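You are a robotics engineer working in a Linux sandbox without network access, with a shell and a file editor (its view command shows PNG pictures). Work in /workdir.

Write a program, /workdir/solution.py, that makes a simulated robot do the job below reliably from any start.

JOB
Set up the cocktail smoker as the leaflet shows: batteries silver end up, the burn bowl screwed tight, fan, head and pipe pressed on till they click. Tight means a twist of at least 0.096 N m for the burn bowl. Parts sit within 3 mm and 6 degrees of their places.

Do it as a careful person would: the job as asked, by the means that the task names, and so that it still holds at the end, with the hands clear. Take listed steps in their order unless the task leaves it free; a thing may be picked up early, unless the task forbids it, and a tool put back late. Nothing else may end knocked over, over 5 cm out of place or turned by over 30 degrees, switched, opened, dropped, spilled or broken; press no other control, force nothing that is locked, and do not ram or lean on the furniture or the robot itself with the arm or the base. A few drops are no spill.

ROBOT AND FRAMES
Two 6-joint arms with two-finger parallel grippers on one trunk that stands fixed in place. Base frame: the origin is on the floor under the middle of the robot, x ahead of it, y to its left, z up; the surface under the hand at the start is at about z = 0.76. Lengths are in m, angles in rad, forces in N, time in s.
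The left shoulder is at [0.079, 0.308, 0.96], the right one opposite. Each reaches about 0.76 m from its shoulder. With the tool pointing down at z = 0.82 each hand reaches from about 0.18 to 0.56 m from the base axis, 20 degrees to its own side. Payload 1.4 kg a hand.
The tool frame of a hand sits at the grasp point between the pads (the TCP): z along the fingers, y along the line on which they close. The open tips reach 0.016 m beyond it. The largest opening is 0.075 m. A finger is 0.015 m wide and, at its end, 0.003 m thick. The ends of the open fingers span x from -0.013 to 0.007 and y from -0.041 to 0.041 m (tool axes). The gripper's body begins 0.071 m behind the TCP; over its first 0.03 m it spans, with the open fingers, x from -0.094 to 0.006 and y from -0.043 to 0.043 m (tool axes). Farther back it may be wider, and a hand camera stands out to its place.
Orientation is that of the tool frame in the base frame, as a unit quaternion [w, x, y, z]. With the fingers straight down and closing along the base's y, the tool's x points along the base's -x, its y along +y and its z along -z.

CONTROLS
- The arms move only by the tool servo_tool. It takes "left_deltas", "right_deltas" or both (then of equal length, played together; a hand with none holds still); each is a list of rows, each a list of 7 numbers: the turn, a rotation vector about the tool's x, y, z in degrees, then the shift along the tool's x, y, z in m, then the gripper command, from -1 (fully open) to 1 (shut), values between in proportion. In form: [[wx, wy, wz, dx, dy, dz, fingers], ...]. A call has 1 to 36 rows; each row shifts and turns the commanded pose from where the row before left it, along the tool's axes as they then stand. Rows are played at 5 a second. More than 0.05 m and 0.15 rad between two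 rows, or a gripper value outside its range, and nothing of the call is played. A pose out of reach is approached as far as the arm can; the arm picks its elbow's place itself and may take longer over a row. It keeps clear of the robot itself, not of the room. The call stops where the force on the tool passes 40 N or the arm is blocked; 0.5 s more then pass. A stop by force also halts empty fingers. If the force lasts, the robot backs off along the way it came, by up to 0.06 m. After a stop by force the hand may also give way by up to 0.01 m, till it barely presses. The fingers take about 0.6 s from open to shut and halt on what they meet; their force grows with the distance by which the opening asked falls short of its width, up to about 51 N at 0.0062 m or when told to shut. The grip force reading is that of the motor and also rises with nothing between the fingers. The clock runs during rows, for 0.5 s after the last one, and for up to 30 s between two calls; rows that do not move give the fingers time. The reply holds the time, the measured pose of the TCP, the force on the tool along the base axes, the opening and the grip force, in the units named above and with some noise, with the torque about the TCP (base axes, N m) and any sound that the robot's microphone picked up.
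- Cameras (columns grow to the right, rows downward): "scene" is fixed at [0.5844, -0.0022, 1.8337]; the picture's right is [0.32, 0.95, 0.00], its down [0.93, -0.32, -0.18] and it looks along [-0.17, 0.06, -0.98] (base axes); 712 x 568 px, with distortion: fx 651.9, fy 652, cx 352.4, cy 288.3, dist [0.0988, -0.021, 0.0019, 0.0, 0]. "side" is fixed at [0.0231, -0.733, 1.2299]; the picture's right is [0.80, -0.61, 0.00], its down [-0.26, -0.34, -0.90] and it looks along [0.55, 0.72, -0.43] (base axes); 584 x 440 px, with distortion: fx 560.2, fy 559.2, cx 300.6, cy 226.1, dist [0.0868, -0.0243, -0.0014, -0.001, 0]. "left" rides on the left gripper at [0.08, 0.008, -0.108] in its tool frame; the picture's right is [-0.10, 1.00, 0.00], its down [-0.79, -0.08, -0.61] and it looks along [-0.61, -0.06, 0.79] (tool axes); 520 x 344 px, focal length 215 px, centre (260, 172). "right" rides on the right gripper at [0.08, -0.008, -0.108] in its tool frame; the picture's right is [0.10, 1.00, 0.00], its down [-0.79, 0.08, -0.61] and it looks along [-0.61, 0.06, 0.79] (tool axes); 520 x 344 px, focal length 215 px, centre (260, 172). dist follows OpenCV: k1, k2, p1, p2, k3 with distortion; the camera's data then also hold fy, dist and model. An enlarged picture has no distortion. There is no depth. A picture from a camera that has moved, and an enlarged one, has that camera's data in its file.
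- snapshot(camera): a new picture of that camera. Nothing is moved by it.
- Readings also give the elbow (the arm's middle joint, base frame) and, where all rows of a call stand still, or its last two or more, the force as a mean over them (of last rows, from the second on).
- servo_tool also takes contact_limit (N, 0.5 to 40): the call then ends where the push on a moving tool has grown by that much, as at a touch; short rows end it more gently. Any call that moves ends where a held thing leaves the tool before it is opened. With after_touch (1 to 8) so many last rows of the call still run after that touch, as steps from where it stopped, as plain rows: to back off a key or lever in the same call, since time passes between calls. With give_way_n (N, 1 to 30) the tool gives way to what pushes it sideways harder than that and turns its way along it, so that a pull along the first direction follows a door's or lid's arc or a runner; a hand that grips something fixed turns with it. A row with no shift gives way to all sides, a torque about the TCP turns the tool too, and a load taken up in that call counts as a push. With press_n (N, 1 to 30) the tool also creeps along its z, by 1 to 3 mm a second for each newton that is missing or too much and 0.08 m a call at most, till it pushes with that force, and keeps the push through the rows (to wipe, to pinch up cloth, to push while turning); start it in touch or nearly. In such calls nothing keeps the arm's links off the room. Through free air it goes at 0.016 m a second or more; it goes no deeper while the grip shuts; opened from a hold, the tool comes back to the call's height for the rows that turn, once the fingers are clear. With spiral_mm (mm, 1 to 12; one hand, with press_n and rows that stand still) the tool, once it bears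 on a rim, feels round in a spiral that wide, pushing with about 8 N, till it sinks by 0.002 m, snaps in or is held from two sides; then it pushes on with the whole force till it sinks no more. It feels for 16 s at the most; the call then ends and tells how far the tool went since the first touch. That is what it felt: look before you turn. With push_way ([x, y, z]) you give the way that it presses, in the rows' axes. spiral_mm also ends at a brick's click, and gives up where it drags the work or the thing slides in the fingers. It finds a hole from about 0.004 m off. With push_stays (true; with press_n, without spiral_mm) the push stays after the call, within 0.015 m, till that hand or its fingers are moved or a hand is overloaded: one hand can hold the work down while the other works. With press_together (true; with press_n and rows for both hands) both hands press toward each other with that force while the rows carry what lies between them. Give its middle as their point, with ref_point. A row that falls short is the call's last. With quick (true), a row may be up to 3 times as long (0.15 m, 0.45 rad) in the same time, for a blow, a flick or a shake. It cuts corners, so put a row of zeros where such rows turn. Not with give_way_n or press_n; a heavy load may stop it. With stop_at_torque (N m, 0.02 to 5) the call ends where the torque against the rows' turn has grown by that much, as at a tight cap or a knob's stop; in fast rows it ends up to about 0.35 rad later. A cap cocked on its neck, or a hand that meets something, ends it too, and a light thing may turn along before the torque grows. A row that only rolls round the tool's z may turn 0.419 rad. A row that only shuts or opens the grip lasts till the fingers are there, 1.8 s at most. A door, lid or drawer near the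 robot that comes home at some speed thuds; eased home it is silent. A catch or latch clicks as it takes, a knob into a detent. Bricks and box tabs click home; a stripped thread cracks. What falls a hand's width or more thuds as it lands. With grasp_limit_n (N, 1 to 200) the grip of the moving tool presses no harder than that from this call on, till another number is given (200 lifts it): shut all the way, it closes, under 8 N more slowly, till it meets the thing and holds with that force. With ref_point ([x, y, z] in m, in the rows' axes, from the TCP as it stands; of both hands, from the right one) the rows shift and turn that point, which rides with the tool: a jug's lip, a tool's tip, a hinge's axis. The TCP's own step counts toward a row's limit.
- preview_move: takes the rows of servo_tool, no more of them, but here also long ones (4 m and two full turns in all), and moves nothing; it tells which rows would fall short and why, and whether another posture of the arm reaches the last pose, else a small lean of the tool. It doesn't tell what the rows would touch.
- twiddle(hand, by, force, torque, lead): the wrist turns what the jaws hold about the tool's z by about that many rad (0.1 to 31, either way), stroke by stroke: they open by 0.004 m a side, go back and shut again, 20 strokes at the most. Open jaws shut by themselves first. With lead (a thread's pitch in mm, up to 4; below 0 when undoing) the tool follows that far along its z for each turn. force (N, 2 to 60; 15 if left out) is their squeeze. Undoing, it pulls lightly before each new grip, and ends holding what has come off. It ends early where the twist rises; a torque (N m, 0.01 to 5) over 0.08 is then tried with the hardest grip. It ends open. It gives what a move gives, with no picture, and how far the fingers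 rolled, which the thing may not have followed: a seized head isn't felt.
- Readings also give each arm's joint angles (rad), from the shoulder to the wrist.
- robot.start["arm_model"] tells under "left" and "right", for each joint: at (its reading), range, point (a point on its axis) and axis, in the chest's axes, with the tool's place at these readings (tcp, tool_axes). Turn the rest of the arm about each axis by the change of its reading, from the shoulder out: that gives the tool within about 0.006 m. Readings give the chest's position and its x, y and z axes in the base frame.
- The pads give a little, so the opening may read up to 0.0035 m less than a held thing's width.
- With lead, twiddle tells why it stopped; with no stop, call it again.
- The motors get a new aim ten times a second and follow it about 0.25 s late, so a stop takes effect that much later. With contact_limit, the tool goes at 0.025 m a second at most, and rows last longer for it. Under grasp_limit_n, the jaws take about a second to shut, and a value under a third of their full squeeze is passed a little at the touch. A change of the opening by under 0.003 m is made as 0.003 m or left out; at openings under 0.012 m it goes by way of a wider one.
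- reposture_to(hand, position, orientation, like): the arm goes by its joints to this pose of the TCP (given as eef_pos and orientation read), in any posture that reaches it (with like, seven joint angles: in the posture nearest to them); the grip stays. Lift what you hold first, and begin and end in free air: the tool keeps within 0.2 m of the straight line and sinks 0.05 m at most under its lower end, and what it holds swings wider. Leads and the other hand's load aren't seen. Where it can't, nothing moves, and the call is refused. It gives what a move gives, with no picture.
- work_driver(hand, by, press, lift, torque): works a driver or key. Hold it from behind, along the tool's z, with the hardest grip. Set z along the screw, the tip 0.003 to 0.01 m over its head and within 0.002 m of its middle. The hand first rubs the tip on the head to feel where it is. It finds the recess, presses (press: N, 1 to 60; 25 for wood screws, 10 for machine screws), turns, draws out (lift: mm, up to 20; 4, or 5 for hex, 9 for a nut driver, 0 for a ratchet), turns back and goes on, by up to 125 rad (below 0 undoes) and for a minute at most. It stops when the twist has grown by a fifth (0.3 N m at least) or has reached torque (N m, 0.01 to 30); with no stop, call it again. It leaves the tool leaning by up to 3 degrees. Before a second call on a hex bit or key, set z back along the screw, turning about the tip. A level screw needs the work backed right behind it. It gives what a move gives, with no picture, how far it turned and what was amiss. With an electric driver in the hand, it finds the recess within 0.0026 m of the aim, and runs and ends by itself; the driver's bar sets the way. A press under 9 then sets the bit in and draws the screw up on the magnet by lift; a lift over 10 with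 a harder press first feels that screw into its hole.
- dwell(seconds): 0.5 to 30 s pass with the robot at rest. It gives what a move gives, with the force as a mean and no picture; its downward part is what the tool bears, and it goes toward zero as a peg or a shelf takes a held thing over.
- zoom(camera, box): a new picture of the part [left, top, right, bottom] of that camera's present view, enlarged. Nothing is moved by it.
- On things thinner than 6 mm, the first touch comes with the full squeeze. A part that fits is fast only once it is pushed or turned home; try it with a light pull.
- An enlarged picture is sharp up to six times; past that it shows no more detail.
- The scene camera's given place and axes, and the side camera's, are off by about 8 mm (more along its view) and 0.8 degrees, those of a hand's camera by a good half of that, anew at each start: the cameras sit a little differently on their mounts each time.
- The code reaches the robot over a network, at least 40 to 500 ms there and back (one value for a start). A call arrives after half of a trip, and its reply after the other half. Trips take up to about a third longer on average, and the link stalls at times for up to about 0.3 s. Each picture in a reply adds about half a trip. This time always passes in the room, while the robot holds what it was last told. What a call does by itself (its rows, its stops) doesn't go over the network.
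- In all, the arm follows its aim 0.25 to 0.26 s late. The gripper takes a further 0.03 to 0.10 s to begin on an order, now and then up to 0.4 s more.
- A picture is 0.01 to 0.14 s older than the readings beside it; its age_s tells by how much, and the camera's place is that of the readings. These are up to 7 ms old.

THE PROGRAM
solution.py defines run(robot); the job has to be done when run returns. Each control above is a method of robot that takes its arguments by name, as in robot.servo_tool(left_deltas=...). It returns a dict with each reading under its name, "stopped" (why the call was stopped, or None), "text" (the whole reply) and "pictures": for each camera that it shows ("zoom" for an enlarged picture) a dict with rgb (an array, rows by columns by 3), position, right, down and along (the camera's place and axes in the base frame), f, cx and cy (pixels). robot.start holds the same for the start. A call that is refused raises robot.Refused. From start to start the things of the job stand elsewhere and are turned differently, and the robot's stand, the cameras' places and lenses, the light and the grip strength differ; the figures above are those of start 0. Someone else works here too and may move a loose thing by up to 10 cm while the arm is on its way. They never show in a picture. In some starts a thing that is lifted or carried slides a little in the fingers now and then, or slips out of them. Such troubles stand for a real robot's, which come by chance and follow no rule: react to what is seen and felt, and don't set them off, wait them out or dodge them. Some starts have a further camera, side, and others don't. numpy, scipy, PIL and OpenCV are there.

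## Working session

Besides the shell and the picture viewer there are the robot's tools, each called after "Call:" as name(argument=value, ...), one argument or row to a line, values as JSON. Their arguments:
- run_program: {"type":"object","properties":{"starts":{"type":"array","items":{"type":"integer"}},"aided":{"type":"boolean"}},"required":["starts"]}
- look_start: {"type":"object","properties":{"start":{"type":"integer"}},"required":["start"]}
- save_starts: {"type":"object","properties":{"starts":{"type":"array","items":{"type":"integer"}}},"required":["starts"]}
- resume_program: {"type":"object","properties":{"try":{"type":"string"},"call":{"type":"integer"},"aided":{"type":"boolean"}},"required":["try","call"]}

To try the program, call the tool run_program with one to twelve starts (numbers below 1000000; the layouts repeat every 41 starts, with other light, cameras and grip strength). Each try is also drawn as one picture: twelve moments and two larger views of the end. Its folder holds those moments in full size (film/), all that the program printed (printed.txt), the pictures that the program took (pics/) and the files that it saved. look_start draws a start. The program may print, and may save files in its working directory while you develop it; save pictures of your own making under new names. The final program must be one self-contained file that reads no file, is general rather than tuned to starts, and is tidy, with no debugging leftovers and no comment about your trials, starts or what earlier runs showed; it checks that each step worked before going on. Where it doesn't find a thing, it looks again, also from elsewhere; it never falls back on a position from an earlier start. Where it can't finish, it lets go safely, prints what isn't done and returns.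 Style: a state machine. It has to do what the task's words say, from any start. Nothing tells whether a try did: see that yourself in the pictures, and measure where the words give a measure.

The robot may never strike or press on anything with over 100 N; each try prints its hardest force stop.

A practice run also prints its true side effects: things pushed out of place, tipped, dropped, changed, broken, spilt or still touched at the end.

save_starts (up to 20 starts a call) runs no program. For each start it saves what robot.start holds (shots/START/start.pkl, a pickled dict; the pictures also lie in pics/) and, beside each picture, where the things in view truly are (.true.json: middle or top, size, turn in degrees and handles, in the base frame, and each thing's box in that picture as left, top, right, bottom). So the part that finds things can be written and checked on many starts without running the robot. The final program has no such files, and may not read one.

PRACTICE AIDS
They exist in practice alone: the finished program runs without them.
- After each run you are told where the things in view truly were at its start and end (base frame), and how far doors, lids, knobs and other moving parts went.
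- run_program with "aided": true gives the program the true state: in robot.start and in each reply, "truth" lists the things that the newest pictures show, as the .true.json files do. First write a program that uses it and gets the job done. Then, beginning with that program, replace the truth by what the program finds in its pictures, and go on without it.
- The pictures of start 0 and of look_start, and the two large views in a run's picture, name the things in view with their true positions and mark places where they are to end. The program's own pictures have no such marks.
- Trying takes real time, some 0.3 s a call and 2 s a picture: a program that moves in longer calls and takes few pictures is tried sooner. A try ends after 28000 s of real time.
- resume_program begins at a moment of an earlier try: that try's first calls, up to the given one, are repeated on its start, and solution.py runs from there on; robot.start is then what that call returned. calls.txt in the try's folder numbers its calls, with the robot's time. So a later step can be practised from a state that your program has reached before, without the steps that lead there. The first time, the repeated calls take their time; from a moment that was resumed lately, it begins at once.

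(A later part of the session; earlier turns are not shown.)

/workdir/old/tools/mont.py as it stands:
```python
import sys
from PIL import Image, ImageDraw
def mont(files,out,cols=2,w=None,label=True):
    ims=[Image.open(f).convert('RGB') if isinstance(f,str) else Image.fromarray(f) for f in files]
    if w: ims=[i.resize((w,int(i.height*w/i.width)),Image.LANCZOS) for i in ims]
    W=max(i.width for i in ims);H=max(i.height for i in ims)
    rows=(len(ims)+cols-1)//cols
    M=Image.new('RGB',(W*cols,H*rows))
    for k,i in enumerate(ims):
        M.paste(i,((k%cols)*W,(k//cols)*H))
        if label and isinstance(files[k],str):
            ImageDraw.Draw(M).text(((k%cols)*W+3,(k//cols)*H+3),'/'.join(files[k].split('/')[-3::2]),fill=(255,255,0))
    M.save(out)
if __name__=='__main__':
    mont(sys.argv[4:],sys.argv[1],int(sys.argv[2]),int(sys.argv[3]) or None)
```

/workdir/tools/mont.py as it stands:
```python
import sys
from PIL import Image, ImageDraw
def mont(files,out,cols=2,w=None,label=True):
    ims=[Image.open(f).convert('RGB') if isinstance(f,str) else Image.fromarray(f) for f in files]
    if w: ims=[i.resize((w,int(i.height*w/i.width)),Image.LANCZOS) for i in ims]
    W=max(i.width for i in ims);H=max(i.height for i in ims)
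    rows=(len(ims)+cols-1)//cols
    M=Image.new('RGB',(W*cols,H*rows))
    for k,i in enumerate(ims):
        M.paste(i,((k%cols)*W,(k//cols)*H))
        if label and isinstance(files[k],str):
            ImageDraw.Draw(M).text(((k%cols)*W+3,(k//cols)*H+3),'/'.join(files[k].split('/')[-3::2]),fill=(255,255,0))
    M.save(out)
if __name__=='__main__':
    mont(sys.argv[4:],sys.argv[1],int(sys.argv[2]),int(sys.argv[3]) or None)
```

```bash
cd /workdir && head -40 runs/039_start46/log.txt; sed -n 300,395p runs/039_start46/log.txt; cat exp/dev.py; cat tmp/v.py
```

```text
== find ['first battery'] t 0.0 real 0 call 0
  spot Search(span=360, step=6, grain=5, least=0.55) 0.83 357 [512.72  18.65 763.97] -95
  register True [1.1 0.0 -0.0 deg | -0.4 21.5 3.4 mm]
  set board [512.91  18.85 760.  ] -94.8
  spot Search(span=360, step=8, grain=4, least=0.55) 0.73 394 [ 513.35 -258.61  760.61] -99
  spot Search(span=360, step=8, grain=4, least=0.5) 0.74 182 [ 680.9  -327.56  760.33] 54
  spot Search(span=360, step=12, grain=3, least=0.55) 0.79 160 [ 370.76 -272.57  761.65] -106
  spot Search(span=36, step=12, grain=1.5, least=0.6) 0.88 169 [ 450.7  -186.64  760.11] 14
  spot Search(span=1, step=1, grain=1.5, least=0.55) 0.86 113 [ 387.54 -373.18  759.28] -0
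  spot Search(span=1, step=1, grain=2, least=0.6) 0.83 109 [430.9  354.26 758.91] 0
  spot Search(span=1, step=1, grain=3, least=0.53) 0.78 123 [551.63 308.77 761.23] 0
  spot Search(span=1, step=1, grain=2, least=0.42) 0.42 134 [516.45  83.59 778.22] 0
== calibrate ['first battery'] t 6.1 real 98 call 11
  fingers left 0.54 402 [1.1 0.8 0.8 deg | 1.8 -6.1 3.2 mm] sd [0.1 0.1 0.1 deg | 0.1 0.0 0.2 mm]
  fingers right 0.85 381 [-0.4 -0.1 -0.5 deg | 0.5 0.3 1.6 mm] sd [0.1 0.1 0.1 deg | 0.1 0.0 0.1 mm]
  spot Search(span=360, step=6, grain=5, least=0.55) 0.84 356 [512.73  18.64 763.88] -95
  register True [1.1 -0.6 -3.5 deg | 30.6 41.7 0.7 mm]
== find ['first battery'] t 87.1 real 214 call 64
  spot Search(span=360, step=8, grain=4, least=0.55) 0.74 394 [ 518.73 -226.06  760.59] -95
  spot Search(span=360, step=8, grain=4, least=0.5) 0.73 182 [ 690.18 -284.61  760.36] 58
  spot Search(span=360, step=12, grain=3, least=0.55) 0.78 160 [ 377.26 -248.68  761.51] -103
  spot Search(span=36, step=12, grain=1.5, least=0.6) 0.88 169 [ 451.81 -158.09  759.89] 17
  spot Search(span=1, step=1, grain=1.5, least=0.55) 0.86 113 [ 400.17 -347.61  760.13] -0
  spot Search(span=1, step=1, grain=2, least=0.6) 0.84 110 [398.93 380.5  758.75] 0
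  spot Search(span=1, step=1, grain=3, least=0.53) 0.79 120 [522.21 342.59 761.12] -0
  spot Search(span=1, step=1, grain=2, least=0.42) 0.42 135 [500.87 115.77 778.18] -0
  spot Search(span=360, step=8, grain=4, least=0.55) 0.81 390 [ 521.53 -233.56  761.18] -95
  spot Search(span=360, step=8, grain=4, least=0.5) 0.74 346 [ 697.2  -291.6   756.96] 58
  spot Search(span=360, step=12, grain=3, least=0.55) 0.74 147 [ 382.29 -256.64  759.08] -102
  spot Search(span=1, step=1, grain=2, least=0.6) 0.41 73 [478.72  78.72 777.69] 0
  spot Search(span=1, step=1, grain=2, least=0.42) 0.31 130 [ 657.88 -314.8   773.97] -0
  spot Search(span=1, step=1, grain=2, least=0.42) 0.40 133 [372.4  211.82 755.49] -0
  spot Search(span=1, step=1, grain=2, least=0.42) 0.74 142 [371.66 219.82 756.44] 0
== approach ['first battery'] t 148.6 real 468 call 103
  plan ('right', '4.3', '(15 25)', '(39 25)') None
  locate first battery 0.81 73 moved [0.0 0.1 0.0 deg | -6.8 3.0 -5.2 mm] 1
  locate first battery 0.82 78 moved [0.3 -0.1 0.0 deg | -1.8 -1.6 1.1 mm] 1
== grasp ['first battery'] t 159.1 real 480 call 107
  settle True [0.37 1.19 0.76]
  grip (0, 35) 12.7 33.8
== insert ['glass'] t 819.7 real 1614 call 514
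    play [0.0 -0.0 70.0 deg | -0.1 -0.3 -1.4 mm] F [ 1.78 -0.95  2.86] M [0.05, -0.06, -0.02] w 57.1
== release ['glass'] t 824.4 real 1619 call 515
  grip (65,) 65.0 0.0
== check ['glass'] t 827.8 real 1622 call 517
  grip (75.0,) 75.0 0.1
  locate glass 0.68 272 moved [-0.1 -0.5 0.7 deg | 0.5 0.0 -0.3 mm] goal [-0.1 -0.5 0.7 deg | 0.5 0.0 -0.3 mm] 2
== approach ['ice'] t 829.1 real 1631 call 526
  plan ('left', '2.6', '(10 20)', '(-21 20)') None
  locate ice 0.37 48 moved [0.0 -0.0 -0.0 deg | -11.1 -20.8 5.6 mm] 1
== lost ['ice'] t 839.4 real 1641 call 528
== find ['ice'] t 839.4 real 1641 call 528
  spot Search(span=1, step=1, grain=2, least=0.6) 0.84 110 [398.92 380.51 758.75] -0
  spot Search(span=1, step=1, grain=2, least=0.6) 0.76 99 [400.76 364.04 753.11] 0
== approach ['ice'] t 854.0 real 1673 call 549
  plan ('left', '2.7', '(30 20)', '(-21 20)') None
  locate ice 0.45 48 moved [0.0 0.0 -0.0 deg | -5.6 -24.1 -2.4 mm] 1
== lost ['ice'] t 863.1 real 1681 call 551
== find ['ice'] t 863.1 real 1681 call 551
  spot Search(span=1, step=1, grain=1.5, least=0.55) 0.50 48 [ 513.66 -154.93  773.64] 0
  spot Search(span=1, step=1, grain=1.5, least=0.55) 0.69 34 [631.96 333.44 760.15] 0
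  spot Search(span=1, step=1, grain=1.5, least=0.55) 0.57 34 [551.02 194.79 760.64] -0
  spot Search(span=1, step=1, grain=1.5, least=0.55) 0.56 48 [545.41  89.88 778.59] 0
== approach ['ice'] t 884.8 real 1729 call 591
  plan ('left', '32.7', '(30 30)', '(-21 30)') None
  locate ice 0.22 48 moved [0.2 0.4 0.0 deg | 11.9 -8.1 6.2 mm] 1
== lost ['ice'] t 894.5 real 1741 call 593
== find ['ice'] t 894.5 real 1741 call 593
  spot Search(span=1, step=1, grain=1.5, least=0.55) 0.47 48 [ 514.27 -154.45  773.25] -0
  spot Search(span=1, step=1, grain=1.5, least=0.55) 0.70 34 [629.79 332.84 760.17] -0
  spot Search(span=1, step=1, grain=1.5, least=0.55) 0.64 31 [577.34 179.55 758.69] -0
  spot Search(span=1, step=1, grain=1.5, least=0.55) 0.59 48 [546.84  90.4  778.5 ] 0
== approach ['ice'] t 920.1 real 1792 call 634
  plan ('left', '34.7', '(30 30)', '(-21 30)') None
  locate ice 0.26 48 moved [0.1 0.7 -0.0 deg | 20.5 -5.5 3.4 mm] 1
== lost ['ice'] t 929.6 real 1803 call 636
== find ['ice'] t 929.6 real 1803 call 636
  spot Search(span=1, step=1, grain=1.5, least=0.55) 0.49 48 [ 513.73 -155.11  773.83] 0
  spot Search(span=1, step=1, grain=1.5, least=0.55) 0.59 48 [391.75 361.41 761.47] 0
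  spot Search(span=1, step=1, grain=1.5, least=0.55) 0.53 34 [579.84 185.87 758.41] -0
  spot Search(span=1, step=1, grain=1.5, least=0.55) 0.57 48 [547.44  88.29 778.85] 0
  spot Search(span=1, step=1, grain=1.5, least=0.55) 0.69 36 [547.25 154.11 778.73] -0
== approach ['ice'] t 961.1 real 1864 call 687
  plan ('left', '4.5', '(40 25)', '(-21 25)') None
  locate ice 0.44 48 moved [0.1 0.9 0.0 deg | -2.5 -25.4 -0.7 mm] 1
== lost ['ice'] t 970.5 real 1874 call 689
== find ['ice'] t 970.5 real 1874 call 689
  spot Search(span=1, step=1, grain=1.5, least=0.55) 0.48 48 [ 514.52 -154.48  773.39] 0
  spot Search(span=1, step=1, grain=1.5, least=0.55) 0.59 48 [531.66  70.97 778.02] -0
  spot Search(span=1, step=1, grain=1.5, least=0.55) 0.55 48 [554.22 144.68 777.9 ] 0
  spot Search(span=1, step=1, grain=1.5, least=0.55) 0.59 18 [ 514.84 -147.69  774.07] 0
  spot Search(span=1, step=1, grain=1.5, least=0.55) 0.64 38 [550.44 153.   778.56] 0
  spot Search(span=1, step=1, grain=1.5, least=0.55) 0.64 36 [619.91 308.45 759.26] 0
== approach ['ice'] t 1008.9 real 1944 call 750
  plan ('left', '7.7', '(30 25)', '(-21 25)') None
  locate ice 0.43 48 moved [0.0 -0.2 0.0 deg | -0.9 -10.8 -3.2 mm] 1
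== lost ['ice'] t 1017.5 real 1954 call 752
== find ['ice'] t 1017.5 real 1954 call 752
  spot Search(span=1, step=1, grain=1.5, least=0.55) 0.48 48 [ 525.97 -155.4   774.01] 0
  spot Search(span=1, step=1, grain=1.5, least=0.55) 0.57 48 [391.75 361.62 761.47] -0
  spot Search(span=1, step=1, grain=1.5, least=0.55) 0.56 33 [557.06 195.   759.1 ] -0
  spot Search(span=1, step=1, grain=1.5, least=0.55) 0.59 48 [448.85 168.37 777.66] 0
  spot Search(span=1, step=1, grain=1.5, least=0.55) 0.58 41 [526.71 129.63 777.04] -0
  spot Search(span=1, step=1, grain=1.5, least=0.55) 0.65 26 [544.13  58.1  778.35] -0
== approach ['ice'] t 1056.2 real 2032 call 813
  plan ('left', '4.0', '(-50 30)', '(-21 30)') None
  locate ice 0.32 48 moved [-1.3 -0.6 0.0 deg | -23.2 1.8 7.4 mm] 1
== lost ['ice'] t 1065.6 real 2043 call 815
== find ['ice'] t 1065.6 real 2043 call 815
  spot Search(span=1, step=1, grain=1.5, least=0.55) 0.49 48 [ 513.66 -155.21  773.73] -0
  spot Search(span=1, step=1, grain=1.5, least=0.55) 0.56 48 [392.2  361.36 761.3 ] -0
  spot Search(span=1, step=1, grain=1.5, least=0.55) 0.65 31 [577.78 180.54 758.54] -0
  spot Search(span=1, step=1, grain=1.5, least=0.55) 0.66 18 [ 521.05 -151.43  760.36] -0
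  spot Search(span=1, step=1, grain=1.5, least=0.55) 0.51 48 [439.38 -70.93 779.21] 0
== approach ['ice'] t 1098.5 real 2107 call 866
  plan ('right', '6.4', '(70 40)', '(39 40)') None
  locate ice 0.50 30 moved [0.8 0.3 -0.0 deg | -5.1 -22.5 -0.5 mm] 1
  locate ice 0.43 31 moved [-0.2 -0.2 -0.0 deg | -0.5 -1.8 -0.4 mm] 1
== lost ['ice'] t 1110.1 real 2119 call 870
== find ['ice'] t 1110.1 real 2119 call 870
  spot Search(span=1, step=1, grain=1.5, least=0.55) 0.49 48 [ 526.03 -155.44  774.04] -0
  spot Search(span=1, step=1, grain=1.5, least=0.55) 0.65 31 [578.11 179.66 758.53] 0
  spot Search(span=1, step=1, grain=1.5, least=0.55) 0.63 22 [ 646.45 -406.07  759.67] -0
  spot Search(span=1, step=1, grain=1.5, least=0.55) 0.48 48 [439.01 -70.92 778.91] -0
  spot Search(span=1, step=1, grain=1.5, least=0.55) 0.59 16 [ 508.97 -138.1   773.24] -0
== approach ['ice'] t 1143.0 real 2180 call 921
  plan ('left', '23.0', '(10 35)', '(-21 35)') None
  locate ice 0.29 43 moved [0.2 0.4 0.0 deg | -8.5 11.7 0.1 mm] 1
== lost ['ice'] t 1151.5 real 2187 call 923
== give_up ['ice'] t 1151.5 real 2187 call 923
== finish ['ice'] t 1151.5 real 2187 call 923
end
  first battery[0.0 0.0 0.0 deg | 62.6 10.2 43.7 mm]
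  second battery[0.0 0.0 0.0 deg | 62.6 -10.2 43.7 mm]
  fan[0.0 0.0 0.0 deg | 94.0 -0.0 82.0 mm]
  head[0.0 0.0 0.0 deg | 82.0 -0.0 73.7 mm]


import pickle, time, traceback
np.set_printoptions(precision=2, suppress=True, linewidth=200)
LOG = open('log.txt', 'w')
def say(*a,**k):
    print(*a, file=LOG, flush=True,**k)
NAMES={'oak pellet':'pellet','rocks glass':'glass','ice ball':'ice','smoke dome':'dome','fan wheel':'fan','smoker head':'head','burn bowl':'bowl','smoke pipe':'pipe','ice mould':'mould','smoker board':'board'}
def true_poses(truth):
    out={};nb=0
    for t in truth or []:
        n=NAMES.get(t['name'])
        if t['name']=='battery': n=('first battery','second battery')[nb];nb+=1
        if n is None or 'centre' not in t: continue
        out[n]=pose(rz(np.radians(t['yaw'])),[*t['centre'][:2],t['foot_top_z'][0]])
    return out
def fmt(x): return '[%.1f %.1f %.1f deg | %.1f %.1f %.1f mm]'%(*np.degrees(x[:3]),*(x[3:]*1e3))
def spy(cls,name,after):
    f=getattr(cls,name)
    def g(*a,**k):
        r=f(*a,**k);after(r,*a,**k);return r
    setattr(cls,name,g)
spy(Sight,'fit_board',lambda r,s,arm,reach:(r.support<.6 or VERBOSE or reach>.1) and say('  board',arm.hand,reach,'%.2f'%r.support,r.count,fmt(untwist(inv(s.room.places['board'])@r.pose)),'sd',np.sqrt(np.diag(r.cov)[3:])*1e3))
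spy(Sight,'fit_fingers',lambda r,s,arm,v:say('  fingers',arm.hand,'%.2f'%r.support,r.count,fmt(untwist(arm.given_mount@r.pose)),'sd',fmt(np.sqrt(np.diag(r.cov)))))
VIEWS=[]
def keep(tag,views,**k):
    VIEWS.append(dict(tag=tag,views=[dict(rgb=np.uint8(v.rgb.clip(0,255)),f=v.f,cx=v.centre[0]+.5,cy=v.centre[1]+.5,camera=v.camera.copy(),blockers=[(next((n for n,x in SHAPES.items() if x is s),None) or round(2*s.bulk[0][:,1].min()),T) for s,T in v.blockers]) for v in views],**k))
def save(): pickle.dump(VIEWS,open('views.pkl','wb'))
VERBOSE=0
J=None
def on_locate(r,s,views,name,T,*a):
    T=T[0]
    keep(name+' '+STATE,views,fits=[(name,r.pose)])
    say('  locate',name,'%.2f'%r.support,r.count,'moved',fmt(untwist(inv(T)@r.pose)),*(('goal',fmt(untwist(inv(J.goal)@r.pose))) if STATE not in('approach','hand_over') else ()),len(views))
spy(Sight,'locate',on_locate)
def on_play(r,a,aims,**k):
    R=a.link.readings
    known=('stops so far','t:','left_','right_','left joints allow','right joints allow','chest','truth')
    extra=[l for l in R['text'].splitlines() if not l.startswith(known)]
    if extra or not r: say('   !!',a.hand,R['stopped'],extra)
    if J and J.todo and J.part.base in J.places:
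        print(a.link.robot.calls,STATE,a.hand,len(aims),'part',fmt(untwist(inv(J.goal)@a.tool@a.hold)) if a.load else '','lag',((np.array(aims[-1])+a.offsets-a.joints)*1e3).round(),'way',a.way.astype(int),'sag',(a.sag*1e3).round(),'F',a.read('force'),'M',a.read('moment'),'w %.1f'%a.width,file=TRACE,flush=True)
    if STATE in LOUD and J and a is J.arm:
        P=inv(J.goal)@a.tool@a.hold
        say('    play',fmt(untwist(P)),'F',np.array(R.get(a.hand+'_mean force',a.read('force'))),'M',a.read('moment'),'w %.1f'%a.width)
LOUD=('insert','press','screw');TRACE=open('log.txt'.replace('log','trace'),'w') if LOG.name!='/dev/null' else LOG
spy(Arm,'play',on_play)
spy(Arm,'settle',lambda r,a,T,point=np.zeros(3),within=0:say('  settle',r,(apply(a.tool,point)-apply(T,point))*1e3))
spy(Arm,'grip',lambda r,a,*x:say('  grip',x,'%.1f'%a.width,a.read('grip_force')))
def ht(T): return '-' if T is None else '(%.0f %.0f)'%(np.degrees(np.arctan2(T[1,2],T[0,2])),np.degrees(np.arccos(-T[2,2])))
def on_plan(p,*a): say('  plan',p.arm and (p.arm.hand,'%.1f'%p.cost,ht(p.pick),ht(p.put)),p.taker and ('relay',p.grip[:3,3]*1e3,ht(p.meeting@p.grip)))
spy(Planner,'best',on_plan)
spy(Sight,'spot',lambda r,s,view,shape,search,sh:say('  spot',search,'%.2f'%r.support,r.count,r.pose[:3,3]*1e3,'%.0f'%np.degrees(yaw_of(r.pose))))
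spy(Sight,'overview',lambda r,s,eye,n:(setattr(r,'blockers',list(s.room.bodies().values())),keep('overview '+eye.name,[r],fits=[],places=dict(s.room.places))))
spy(Sight,'register',lambda r,s,v:say('  register',r,fmt(untwist(inv(s.scene.mount)@v.camera))))
spy(Job,'set_board',lambda r,j,B:say('  set board',B[:3,3]*1e3,'%.1f'%np.degrees(yaw_of(B))))
def only(j):
    if ONLY:
        keepers=[n for n in PARTS if n in ONLY or n not in j.untouched]
        for n in list(PARTS):
            if n not in keepers: del PARTS[n]
        j.todo=[n for n in ONLY]
spy(Job,'calibrate',lambda r,j:only(j))
STATE=''
def wrap_state(n):
    f=getattr(Job,n)
    def g(j):
        global STATE,J
        STATE,J=n,j
        if n in CKPT: checkpoint(j,n)
        if time.time()-T0>5000 and n=='find': raise RuntimeError('too long')
        if n!='choose': say('==',n,j.todo[:1],'t',j.link.readings['t'],'real %.0f'%(time.time()-T0),'call',j.link.robot.calls)
        return f(j)
    setattr(Job,n,g)
for st in State:
    if hasattr(Job,st.name.lower()): wrap_state(st.name.lower())
T0=time.time()
_run=run
CKPT=('approach','press','carry','hand_over','find','poke','lost','finish','check','put_down')
RESUME=None;ONLY=None
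class Proxy:
    def __init__(s,robot): s.robot,s.start,s.calls,s.Refused=robot,robot.start,0,robot.Refused
    def __getattr__(s,n):
        def f(**k):
            s.calls+=1
            return getattr(s.robot,n)(**k)
        return f
def plain(x,j):
    if isinstance(x,Counter): return ('@cnt',{k.name:v for k,v in x.items()})
    if isinstance(x,Arm): return ('@arm',x.hand)
    if isinstance(x,tuple) and hasattr(x,'_fields'): return ('@nt',type(x).__name__,[plain(v,j) for v in x])
    return x
def unplain(x,j):
    if isinstance(x,tuple) and len(x) and isinstance(x[0],str):
        if x[0]=='@cnt': return Counter({State[k]:v for k,v in x[1].items()})
        if x[0]=='@arm': return j.arms[x[1]]
        if x[0]=='@nt': return globals()[x[1]](*[unplain(v,j) for v in x[2]])
    return x
def checkpoint(j,n):
    start={k:v for k,v in j.link.robot.start.items() if k!='pictures'}
    start['pictures']={c:{k:(v.shape if k=='rgb' else v) for k,v in p.items()} for c,p in j.link.robot.start['pictures'].items()}
    pickle.dump(dict(state=n,heard=j.link.heard,calls=j.link.robot.calls,start=start,readings={k:v for k,v in j.link.readings.items() if k!='pictures'},
      arms={h:{k:v for k,v in a.__dict__.items() if k!='link'} for h,a in j.arms.items()},places=j.places,scene=j.sight.scene.mount,
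      job={k:plain(v,j) for k,v in j.__dict__.items() if k not in('link','arms','room','sight','places')}),open('ck_%d.pkl'%j.link.robot.calls,'wb'))
def resumed(robot):
    import base64,zlib
    c=pickle.loads(zlib.decompress(base64.b64decode(RESUME)))
    for p in c['start']['pictures'].values(): p['rgb']=np.zeros(p['rgb'],np.uint8)
    robot.start,robot.calls=c['start'],c['calls']
    j=Job(robot);j.link.readings=c['readings']
    for h,a in j.arms.items(): a.__dict__.update(c['arms'][h])
    j.places.update(c['places']);j.sight.scene.mount=c['scene']
    if 'head' not in c['job']['todo'] and 'head' not in c['job']['untouched']: j.sight.landmark=HEADED_BOARD
    for a in j.arms.values(): a.bare=getattr(a,'bare',a.sag);a.aimed=c['arms'][a.hand].get('aimed',ik(a.hand,a.command))
    j.__dict__.update({k:unplain(v,j) for k,v in c['job'].items() if k!='clicked'});j.link.heard=c.get('heard','')
    return j,State[c['state'].upper()]
def main(robot):
    if RESUME:
        j,state=resumed(robot)
        only(j)
        for n in list(PARTS):
            if n not in j.todo and n in j.untouched: del PARTS[n]
        j.visits[state]-=1;j.run(state)
    else:
        j=Job(robot)
        j.run()
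def run(robot):
    try: main(Proxy(robot))
    except Exception: say(traceback.format_exc());raise
    finally:
        save()
        if J and 'board' in J.places: say('end',*(n+fmt(untwist(inv(J.places['board'])@T)) for n,T in J.places.items() if n in PARTS and n not in J.todo),'board',J.places.get('board',np.eye(4))[:3,3]*1e3,sep='\n  ')
exec(open('/workdir/tools/env.py').read())
run,pat=sys.argv[1:3];sel=eval(sys.argv[3]) if len(sys.argv)>3 else slice(None)
es=[e for e in load(run) if pat in e['tag']]
es=[es[i] for i in sel] if isinstance(sel,(list,tuple)) else es[sel]
show(es,cols=int(sys.argv[4]) if len(sys.argv)>4 else 3,size=int(sys.argv[5]) if len(sys.argv)>5 else 440)
```

```bash
cd /workdir && python tmp/v.py 039_start46 'ice approach' '[0,1,2,4]' 2 620; cat tools/env.py; python tools/sum.py 039_start46 | head -40
```

```text
import pickle,time,os,sys,json
for f in open('/workdir/src/ORDER').read().split():
    exec(compile(open('/workdir/src/'+f+'.py').read(),f+'.py','exec'))
sys.path.insert(0,'/workdir/tools')
from mont import mont
np.set_printoptions(precision=2,suppress=True,linewidth=200)
def draw(view,items,crop=None,size=None,pad=25):
    """items: (shape,T,colour)"""
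    trs=[(view.trace(s,T),c) for s,T,c in items]
    im=np.uint8(np.clip(view.rgb,0,255));o=np.zeros(2);k=1
    if crop is not None:
        px=np.vstack([trs[i][0].pixels for i in crop])
        if len(px):
            c=(px.min(0)+px.max(0))/2;r=(px.max(0)-px.min(0)).max()/2+pad
            o=np.maximum(c-r,0).astype(int);e=(c+r).astype(int);im=im[o[1]:e[1],o[0]:e[0]]
    if size:
        k=size/max(im.shape[:2]);im=cv2.resize(im,None,fx=k,fy=k,interpolation=cv2.INTER_CUBIC if k>1 else cv2.INTER_AREA)
    im=np.ascontiguousarray(im)
    for t,c in trs:
        for p in t.pixels:
            q=np.round((p-o+.5)*k-.5).astype(int)
            if 0<=q[0]<im.shape[1]-1 and 0<=q[1]<im.shape[0]-1: im[q[1]:q[1]+2,q[0]:q[0]+2]=c
    return im
NAMES={'oak pellet':'pellet','rocks glass':'glass','ice ball':'ice','smoke dome':'dome','fan wheel':'fan','smoker head':'head','burn bowl':'bowl','smoke pipe':'pipe','ice mould':'mould','smoker board':'board','leaflet':'leaflet'}
def true_poses(truth):
    out={};nb=0
    for t in truth:
        n=NAMES.get(t['name'])
        if t['name']=='battery': n=('first battery','second battery')[nb];nb+=1
        if t['name']=='parts holder': n='rack' if t['size'][2]<.04 else 'stand'
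        if n is None or 'centre' not in t: continue
        out[n]=pose(rz(np.radians(t['yaw']+(180 if n=='stand' else 0))),[*t['centre'][:2],t['foot_top_z'][0]])
    if 'rack' not in out and 'pellet' in out: out['rack']=out['pellet']@shift(-52,0,-14)
    if 'stand' not in out and 'pipe' in out: out['stand']=out['pipe']@shift(0,0,-14)
    return out
def load(run):
    out=pickle.load(open(f'/workdir/runs/{run}/views.pkl','rb'))
    for e in out:
        vs=[]
        for p in e['views']:
            v=View(p,p['camera']);v.blockers=[(SHAPES[n] if n in SHAPES else hand_shape(n),T) for n,T in p['blockers']];vs.append(v)
        e['views']=vs
    return out
def show(entries,out='tmp/a.png',cols=3,size=520,pick=None):
    ims=[]
    for e in entries:
        for k,v in enumerate(e['views']):
            if pick is None or k in pick:
                im=draw(v,[(SHAPES[n] if n in SHAPES else finger_shape(n),T,c) for (n,T),c in zip(e['fits'],[(255,0,255),(0,255,0),(0,255,255)])],None,size)
                im=np.ascontiguousarray(im[::-1,::-1]);cv2.putText(im,e['tag'],(3,14),0,.5,(255,255,0),1);ims.append(im)
    mont(ims,out,cols)
def per_edge(pairs,shape,label=''):
    """pairs: (view,T)"""
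    import copy
    for k,e in enumerate(shape.edges):
        s=copy.copy(shape);s.edges=[e];sup=[];off=[];sup0=[]
        for v,T in pairs:
            b=v.blockers;v.blockers=[x for x in b if x[0] is not shape];t=v.trace(s,T);v.blockers=b
            if not len(t.pixels): continue
            o,w=v.edges_near(t,5);l=np.minimum(w*2,1)*np.exp(-.5*(o/1.2)**2);sup+=list(l.max(1))
            j=(w*np.exp(-.5*(o/3)**2)).argmax(1);i=np.arange(len(j));ok=w[i,j]>.2;off+=list((o[i,j]/t.scale*1e3)[ok])
            o,w=v.edges_near(t._replace(tints=t.tints*0),5);sup0+=list((np.minimum(w*2,1)*np.exp(-.5*(o/1.2)**2)).max(1))
        p=e[0](np.array([100,-200,200.]))[0]
        if sup: print(label,k,'z %.1f..%.1f x %.0f..%.0f'%(p[:,2].min(),p[:,2].max(),p[:,0].min(),p[:,0].max()),e[1],'n',len(sup),'sup %.2f plain %.2f'%(np.mean(sup),np.mean(sup0)),'off',np.percentile(off,[25,50,75]) if off else '')
# 039_start46
  'first battery' t0 FIND@0 calibrate FIND@64 a@103 (right 4.3 (15 25) (39 25))  0.81 0.82 g c align x2 0.87/2(0.5 0.6 41.0) i p r check 0.77/2(-0.2 -0.5 -0.4)
  'second battery' t217 a@150 (right 4.8 (15 25) (19 25))  0.85 0.90 g c align MOVED[-0.2 0.3 0.2|-0.2 1.5 5.2] x3 0.80/2(-0.2 0.3 39.2) i p r check 0.80/2(0.2 -0.2 -0.5)
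  'fan' t296 a@205 (right 3.3 (37 20) (59 20))  0.89 0.85 g c align x3 0.69/2(-0.0 0.1 16.7) i p !['heard: snap'] r check 0.67/2(-0.7 0.3 -1.2)
  'head' t366 a@257 (right 4.0 (17 25) (29 25))  0.86 0.87 0.82 g c align x3 0.69/2(0.3 0.4 13.2) i 0.62/2(0.2 0.1 4.1) p !['heard: snap'] r check 0.71/2(0.3 0.1 -0.1)
  'bowl' t447 a@320 (right 2.0 (-10 20) (29 20))  0.87 0.82 g c align x3 0.66/2(0.3 -0.2 16.2) i thread 0.80/2(-0.2 -0.1 3.5) sssssssss T T T r check 0.78/2(-0.4 -0.1 0.1)
  'pellet' t689 a@430 (right 3.7 (-5 25) (29 25))  0.92 0.89 g c align x2 0.87/2(0.0 0.4 21.6) i p r check 0.92/2(0.1 0.4 0.2)
  'glass' t760 a@477 (left 1.8 (0 15) (-21 15))  0.86 0.85 g c align MOVED[0.8 0.7 -0.3|-4.9 0.2 -8.9] x3 0.67/2(-0.1 -0.1 13.6) i r check 0.68/2(0.5 0.0 -0.3)
  'ice' t829 a@526 (left 2.6 (10 20) (-21 20))  0.37 LOST@528 FIND@528 a@549 (left 2.7 (30 20) (-21 20))  0.45 LOST@551 FIND@551 a@591 (left 32.7 (30 30) (-21 30))  0.22 LOST@593 FIND@593 a@634 (left 34.7 (30 30) (-21 30))  0.26 LOST@636 FIND@636 a@687 (left 4.5 (40 25) (-21 25))  0.44 LOST@689 FIND@689 a@750 (left 7.7 (30 25) (-21 25))  0.43 LOST@752 FIND@752 a@813 (left 4.0 (-50 30) (-21 30))  0.32 LOST@815 FIND@815 a@866 (right 6.4 (70 40) (39 40))  0.50 0.43 LOST@870 FIND@870 a@921 (left 23.0 (10 35) (-21 35))  0.29 LOST@923 GIVE_UP@923 FINISH@923 B:
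```

View /workdir/tmp/a.png

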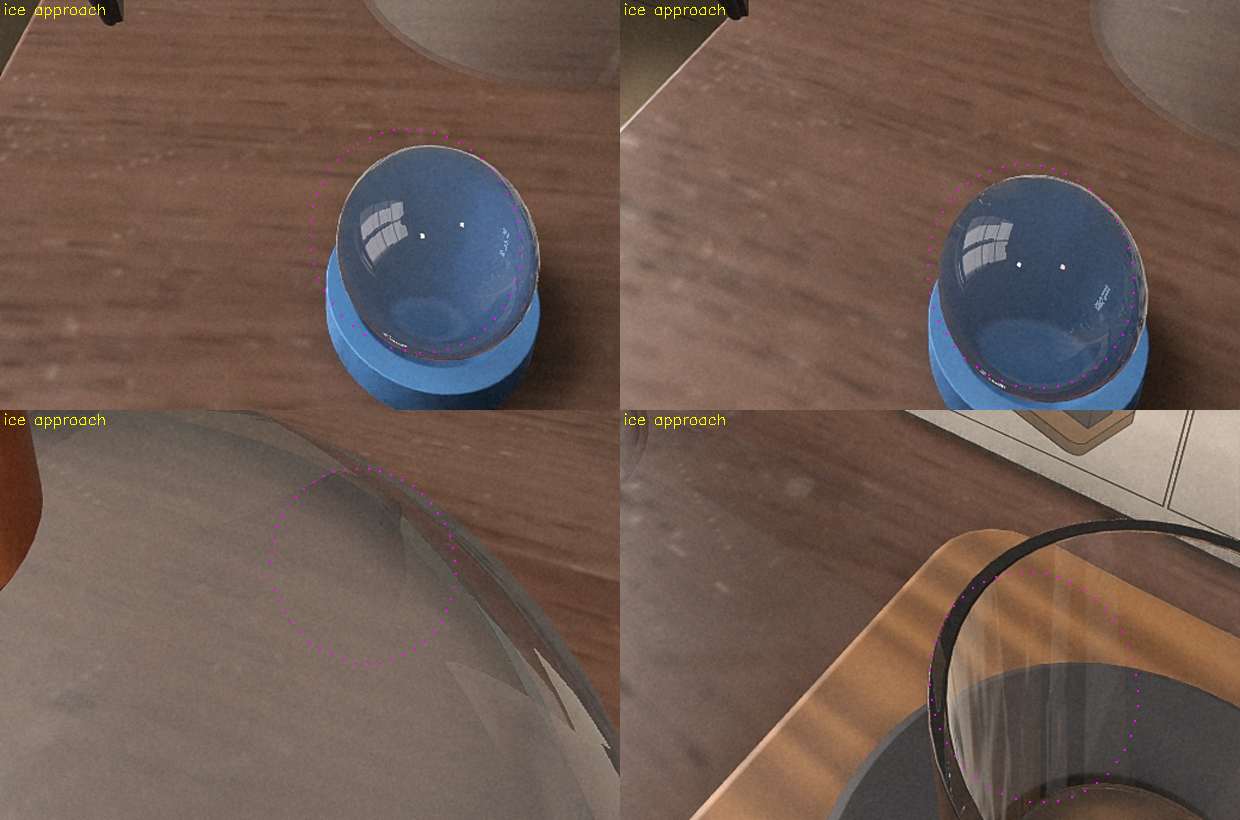

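```bash
cd /workdir && for r in runs/03[4-9]*; do echo -n "$(basename $r) "; grep -m2 "fingers" $r/log.txt | awk '{printf "%s %s %s %s %s %s %s %s %s | ", $2,$3,$5,$6,$7,$9,$10,$11,$12}'; grep "register" $r/log.txt | sed -n 2p; echo; done | grep -v '^$' | grep fingers -v | cut -c1-220
```

```text
034_start13 left 0.83 [0.1 -0.1 -0.5 | 3.3 2.7 -3.4 | right 0.85 [-0.1 0.5 0.0 | 6.1 -3.2 -2.8 | 
034_start16 left 0.83 [0.6 0.1 0.5 | 8.5 -1.9 0.3 | right 0.61 [-0.0 1.1 0.6 | 5.8 1.1 -10.6 | 
034_start17 left 0.82 [0.4 -0.0 -0.1 | 6.0 -0.7 -7.3 | right 0.83 [-0.4 0.3 0.1 | 1.6 -3.8 -5.1 | 
034_start18 left 0.79 [0.3 -0.8 -0.5 | -2.8 2.1 -0.0 | right 0.83 [-0.6 -0.2 -0.5 | 3.9 1.0 -5.0 | 
034_start19 left 0.83 [0.2 -0.0 -0.1 | 3.8 1.6 1.3 | right 0.83 [-0.4 -0.1 -0.5 | -0.8 -3.3 -6.9 | 
035_start13 left 0.84 [0.1 -0.2 -0.6 | 3.3 2.6 -3.4 | right 0.85 [-0.1 0.5 -0.0 | 6.1 -3.2 -2.8 |   register True [-1.5 0.1 2.7 deg | -1.0 6.9 -28.4 mm]
035_start17 left 0.80 [0.4 -0.2 0.0 | 6.0 -0.6 -7.4 | right 0.84 [-0.4 0.4 0.1 | 1.6 -3.8 -5.1 |   register True [0.6 -0.1 0.1 deg | 8.0 3.8 9.7 mm]
035_start18 left 0.79 [0.3 -0.7 -0.4 | -2.8 2.2 -0.0 | right 0.83 [-0.6 -0.2 -0.5 | 3.9 1.0 -5.0 |   register True [0.9 -0.2 -0.8 deg | -8.7 -11.9 -8.9 mm]
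035_start19 left 0.83 [0.2 -0.0 -0.1 | 3.8 1.6 1.2 | right 0.83 [-0.4 -0.0 -0.4 | -0.8 -3.3 -6.9 |   register True [0.7 -1.0 0.1 deg | 4.9 10.9 -2.6 mm]
036_start13 left 0.83 [0.1 -0.3 -0.6 | 3.3 2.6 -3.4 | right 0.85 [-0.1 0.4 -0.0 | 6.1 -3.2 -2.9 |   register True [-1.6 0.3 2.7 deg | -3.5 6.1 -28.5 mm]
037_start13 left 0.83 [0.1 -0.4 -0.5 | 3.3 2.7 -3.5 | right 0.86 [-0.1 0.5 0.0 | 6.1 -3.2 -2.8 |   register True [-1.5 0.2 2.8 deg | -2.7 6.3 -27.9 mm]
037_start17 left 0.81 [0.4 0.1 0.2 | 6.1 -0.5 -7.4 | right 0.84 [-0.4 0.2 0.2 | 1.6 -3.8 -5.2 |   register True [0.6 -0.0 0.0 deg | 8.1 3.1 10.4 mm]
037_start41 left 0.82 [0.3 -0.6 0.0 | -5.9 -1.8 8.7 | right 0.83 [-0.2 -0.2 -0.5 | 2.1 -0.1 -7.3 |   register True [-0.6 -0.4 -2.8 deg | 34.8 -15.9 -7.8 mm]
037_start42 left 0.78 [0.1 -0.1 0.2 | -1.4 -0.5 2.8 | right 0.83 [-0.8 0.0 -0.1 | -1.1 0.2 -1.9 |   register True [0.1 -1.2 0.2 deg | -4.6 11.8 -23.3 mm]
037_start43 left 0.85 [-0.7 0.7 0.2 | 0.5 5.6 7.1 | right 0.83 [0.0 0.1 -0.5 | 3.5 -1.2 -1.8 |   register True [0.3 -0.4 0.1 deg | 4.5 12.2 1.7 mm]
038_start18 left 0.79 [0.3 -0.9 -0.4 | -2.8 2.2 -0.1 | right 0.83 [-0.6 -0.2 -0.5 | 3.9 1.0 -5.0 |   register True [0.9 -0.0 -0.8 deg | -10.3 -11.4 -9.9 mm]
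038_start43 left 0.84 [-0.7 0.8 0.3 | 0.5 5.6 7.1 | right 0.83 [0.0 0.1 -0.5 | 3.5 -1.2 -1.8 |   register True [0.3 -0.4 -0.1 deg | 5.1 13.0 1.4 mm]
038_start44 left 0.82 [0.3 -0.2 -0.1 | -1.7 0.4 7.4 | right 0.81 [-1.0 -0.1 -0.8 | -2.5 4.2 -0.3 |   register True [-0.3 -0.2 -3.4 deg | 33.9 -25.2 -18.3 mm]
038_start45 left 0.79 [0.4 -0.5 0.2 | 2.1 -0.2 -2.4 | right 0.84 [-0.2 -0.0 -0.1 | -0.8 -1.8 4.9 |   register True [0.1 0.4 0.3 deg | 4.5 -8.5 1.3 mm]
038_start47 left 0.78 [0.0 0.1 -0.2 | 3.0 4.4 -3.5 | right 0.83 [0.3 -0.1 -0.4 | 2.8 -5.2 -4.2 |   register True [-0.2 0.6 -0.3 deg | -1.9 -7.1 -15.9 mm]
038_start50 left 0.79 [0.5 -0.5 0.0 | 3.9 -4.4 -7.7 | right 0.83 [-0.4 0.1 -0.0 | 0.1 -1.9 -3.9 |   register True [0.7 -0.4 1.0 deg | 1.9 4.5 -14.1 mm]
039_start45 left 0.80 [0.4 -0.5 0.2 | 2.0 -0.2 -2.4 | right 0.84 [-0.2 -0.0 -0.1 | -0.8 -1.8 4.9 |   register True [0.1 0.4 0.3 deg | 3.6 -9.2 1.0 mm]
039_start46 left 0.54 [1.1 0.8 0.8 | 1.8 -6.1 3.2 | right 0.85 [-0.4 -0.1 -0.5 | 0.5 0.3 1.6 |   register True [1.1 -0.6 -3.5 deg | 30.6 41.7 0.7 mm]
039_start48 left 0.84 [0.5 0.1 -0.6 | 6.5 -1.5 2.2 | right 0.85 [-0.4 0.2 -0.8 | -0.4 1.4 5.9 |   register True [-0.1 -0.9 2.5 deg | -9.1 19.1 -8.7 mm]
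039_start49 left 0.78 [0.5 -0.3 -0.2 | 2.0 -2.8 -3.6 | right 0.83 [0.5 0.2 -0.3 | 2.7 -2.6 0.8 |   register True [0.4 0.2 1.4 deg | 0.5 -12.5 -10.0 mm]
039_start51 left 0.78 [0.2 -0.3 0.4 | 2.1 -4.9 -1.2 | right 0.84 [-0.4 0.0 -0.0 | 0.6 -3.0 -2.5 |   register True [-0.0 -0.8 1.4 deg | -5.5 -12.9 -4.1 mm]
039_start52 left 0.81 [0.3 -0.8 0.0 | 1.1 0.5 -5.9 | right 0.83 [-0.2 -0.3 -0.1 | -4.2 -1.8 5.0 |   register True [0.8 -0.7 0.1 deg | 1.4 -3.5 15.9 mm]
039_start53 left 0.79 [0.6 -0.1 -0.2 | 0.6 -0.9 -5.5 | right 0.83 [-0.4 -0.2 -0.1 | 1.8 0.4 -9.2 |   register True [1.1 0.4 -0.5 deg | 1.4 -2.0 7.7 mm]
039_start54 left 0.80 [0.6 -0.2 0.1 | 1.2 2.3 -1.8 | right 0.83 [-0.6 -0.2 -0.9 | -1.4 1.9 -3.2 |   register True [-0.1 -0.4 1.6 deg | -15.5 14.9 -1.1 mm]
039_start55 left 0.82 [0.3 -0.4 0.5 | 7.2 -1.9 -9.6 | right 0.85 [-0.8 -0.1 0.3 | 4.1 -2.2 -4.2 |   register True [0.4 -1.2 -1.4 deg | -1.5 -7.0 14.1 mm]
039_start56 left 0.80 [0.3 -0.4 -0.3 | -5.9 0.4 -2.6 | right 0.83 [-0.5 -0.2 -0.3 | -0.4 1.2 -0.5 |   register True [0.1 0.2 1.2 deg | 2.7 -1.8 -10.8 mm]
039_start57 left 0.83 [0.7 -0.5 -0.0 | 2.9 -2.0 -2.1 | right 0.84 [-0.5 0.2 0.1 | 5.9 -2.1 -1.6 |   register True [-0.3 -0.2 1.1 deg | 6.8 -3.7 -1.4 mm]
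039_start59 left 0.80 [1.0 -0.2 -0.4 | 3.7 -6.7 -4.1 | right 0.82 [-0.6 -0.3 -1.0 | -4.3 3.3 0.3 |   register True [-0.0 0.0 -1.0 deg | -2.5 -1.3 0.3 mm]
```

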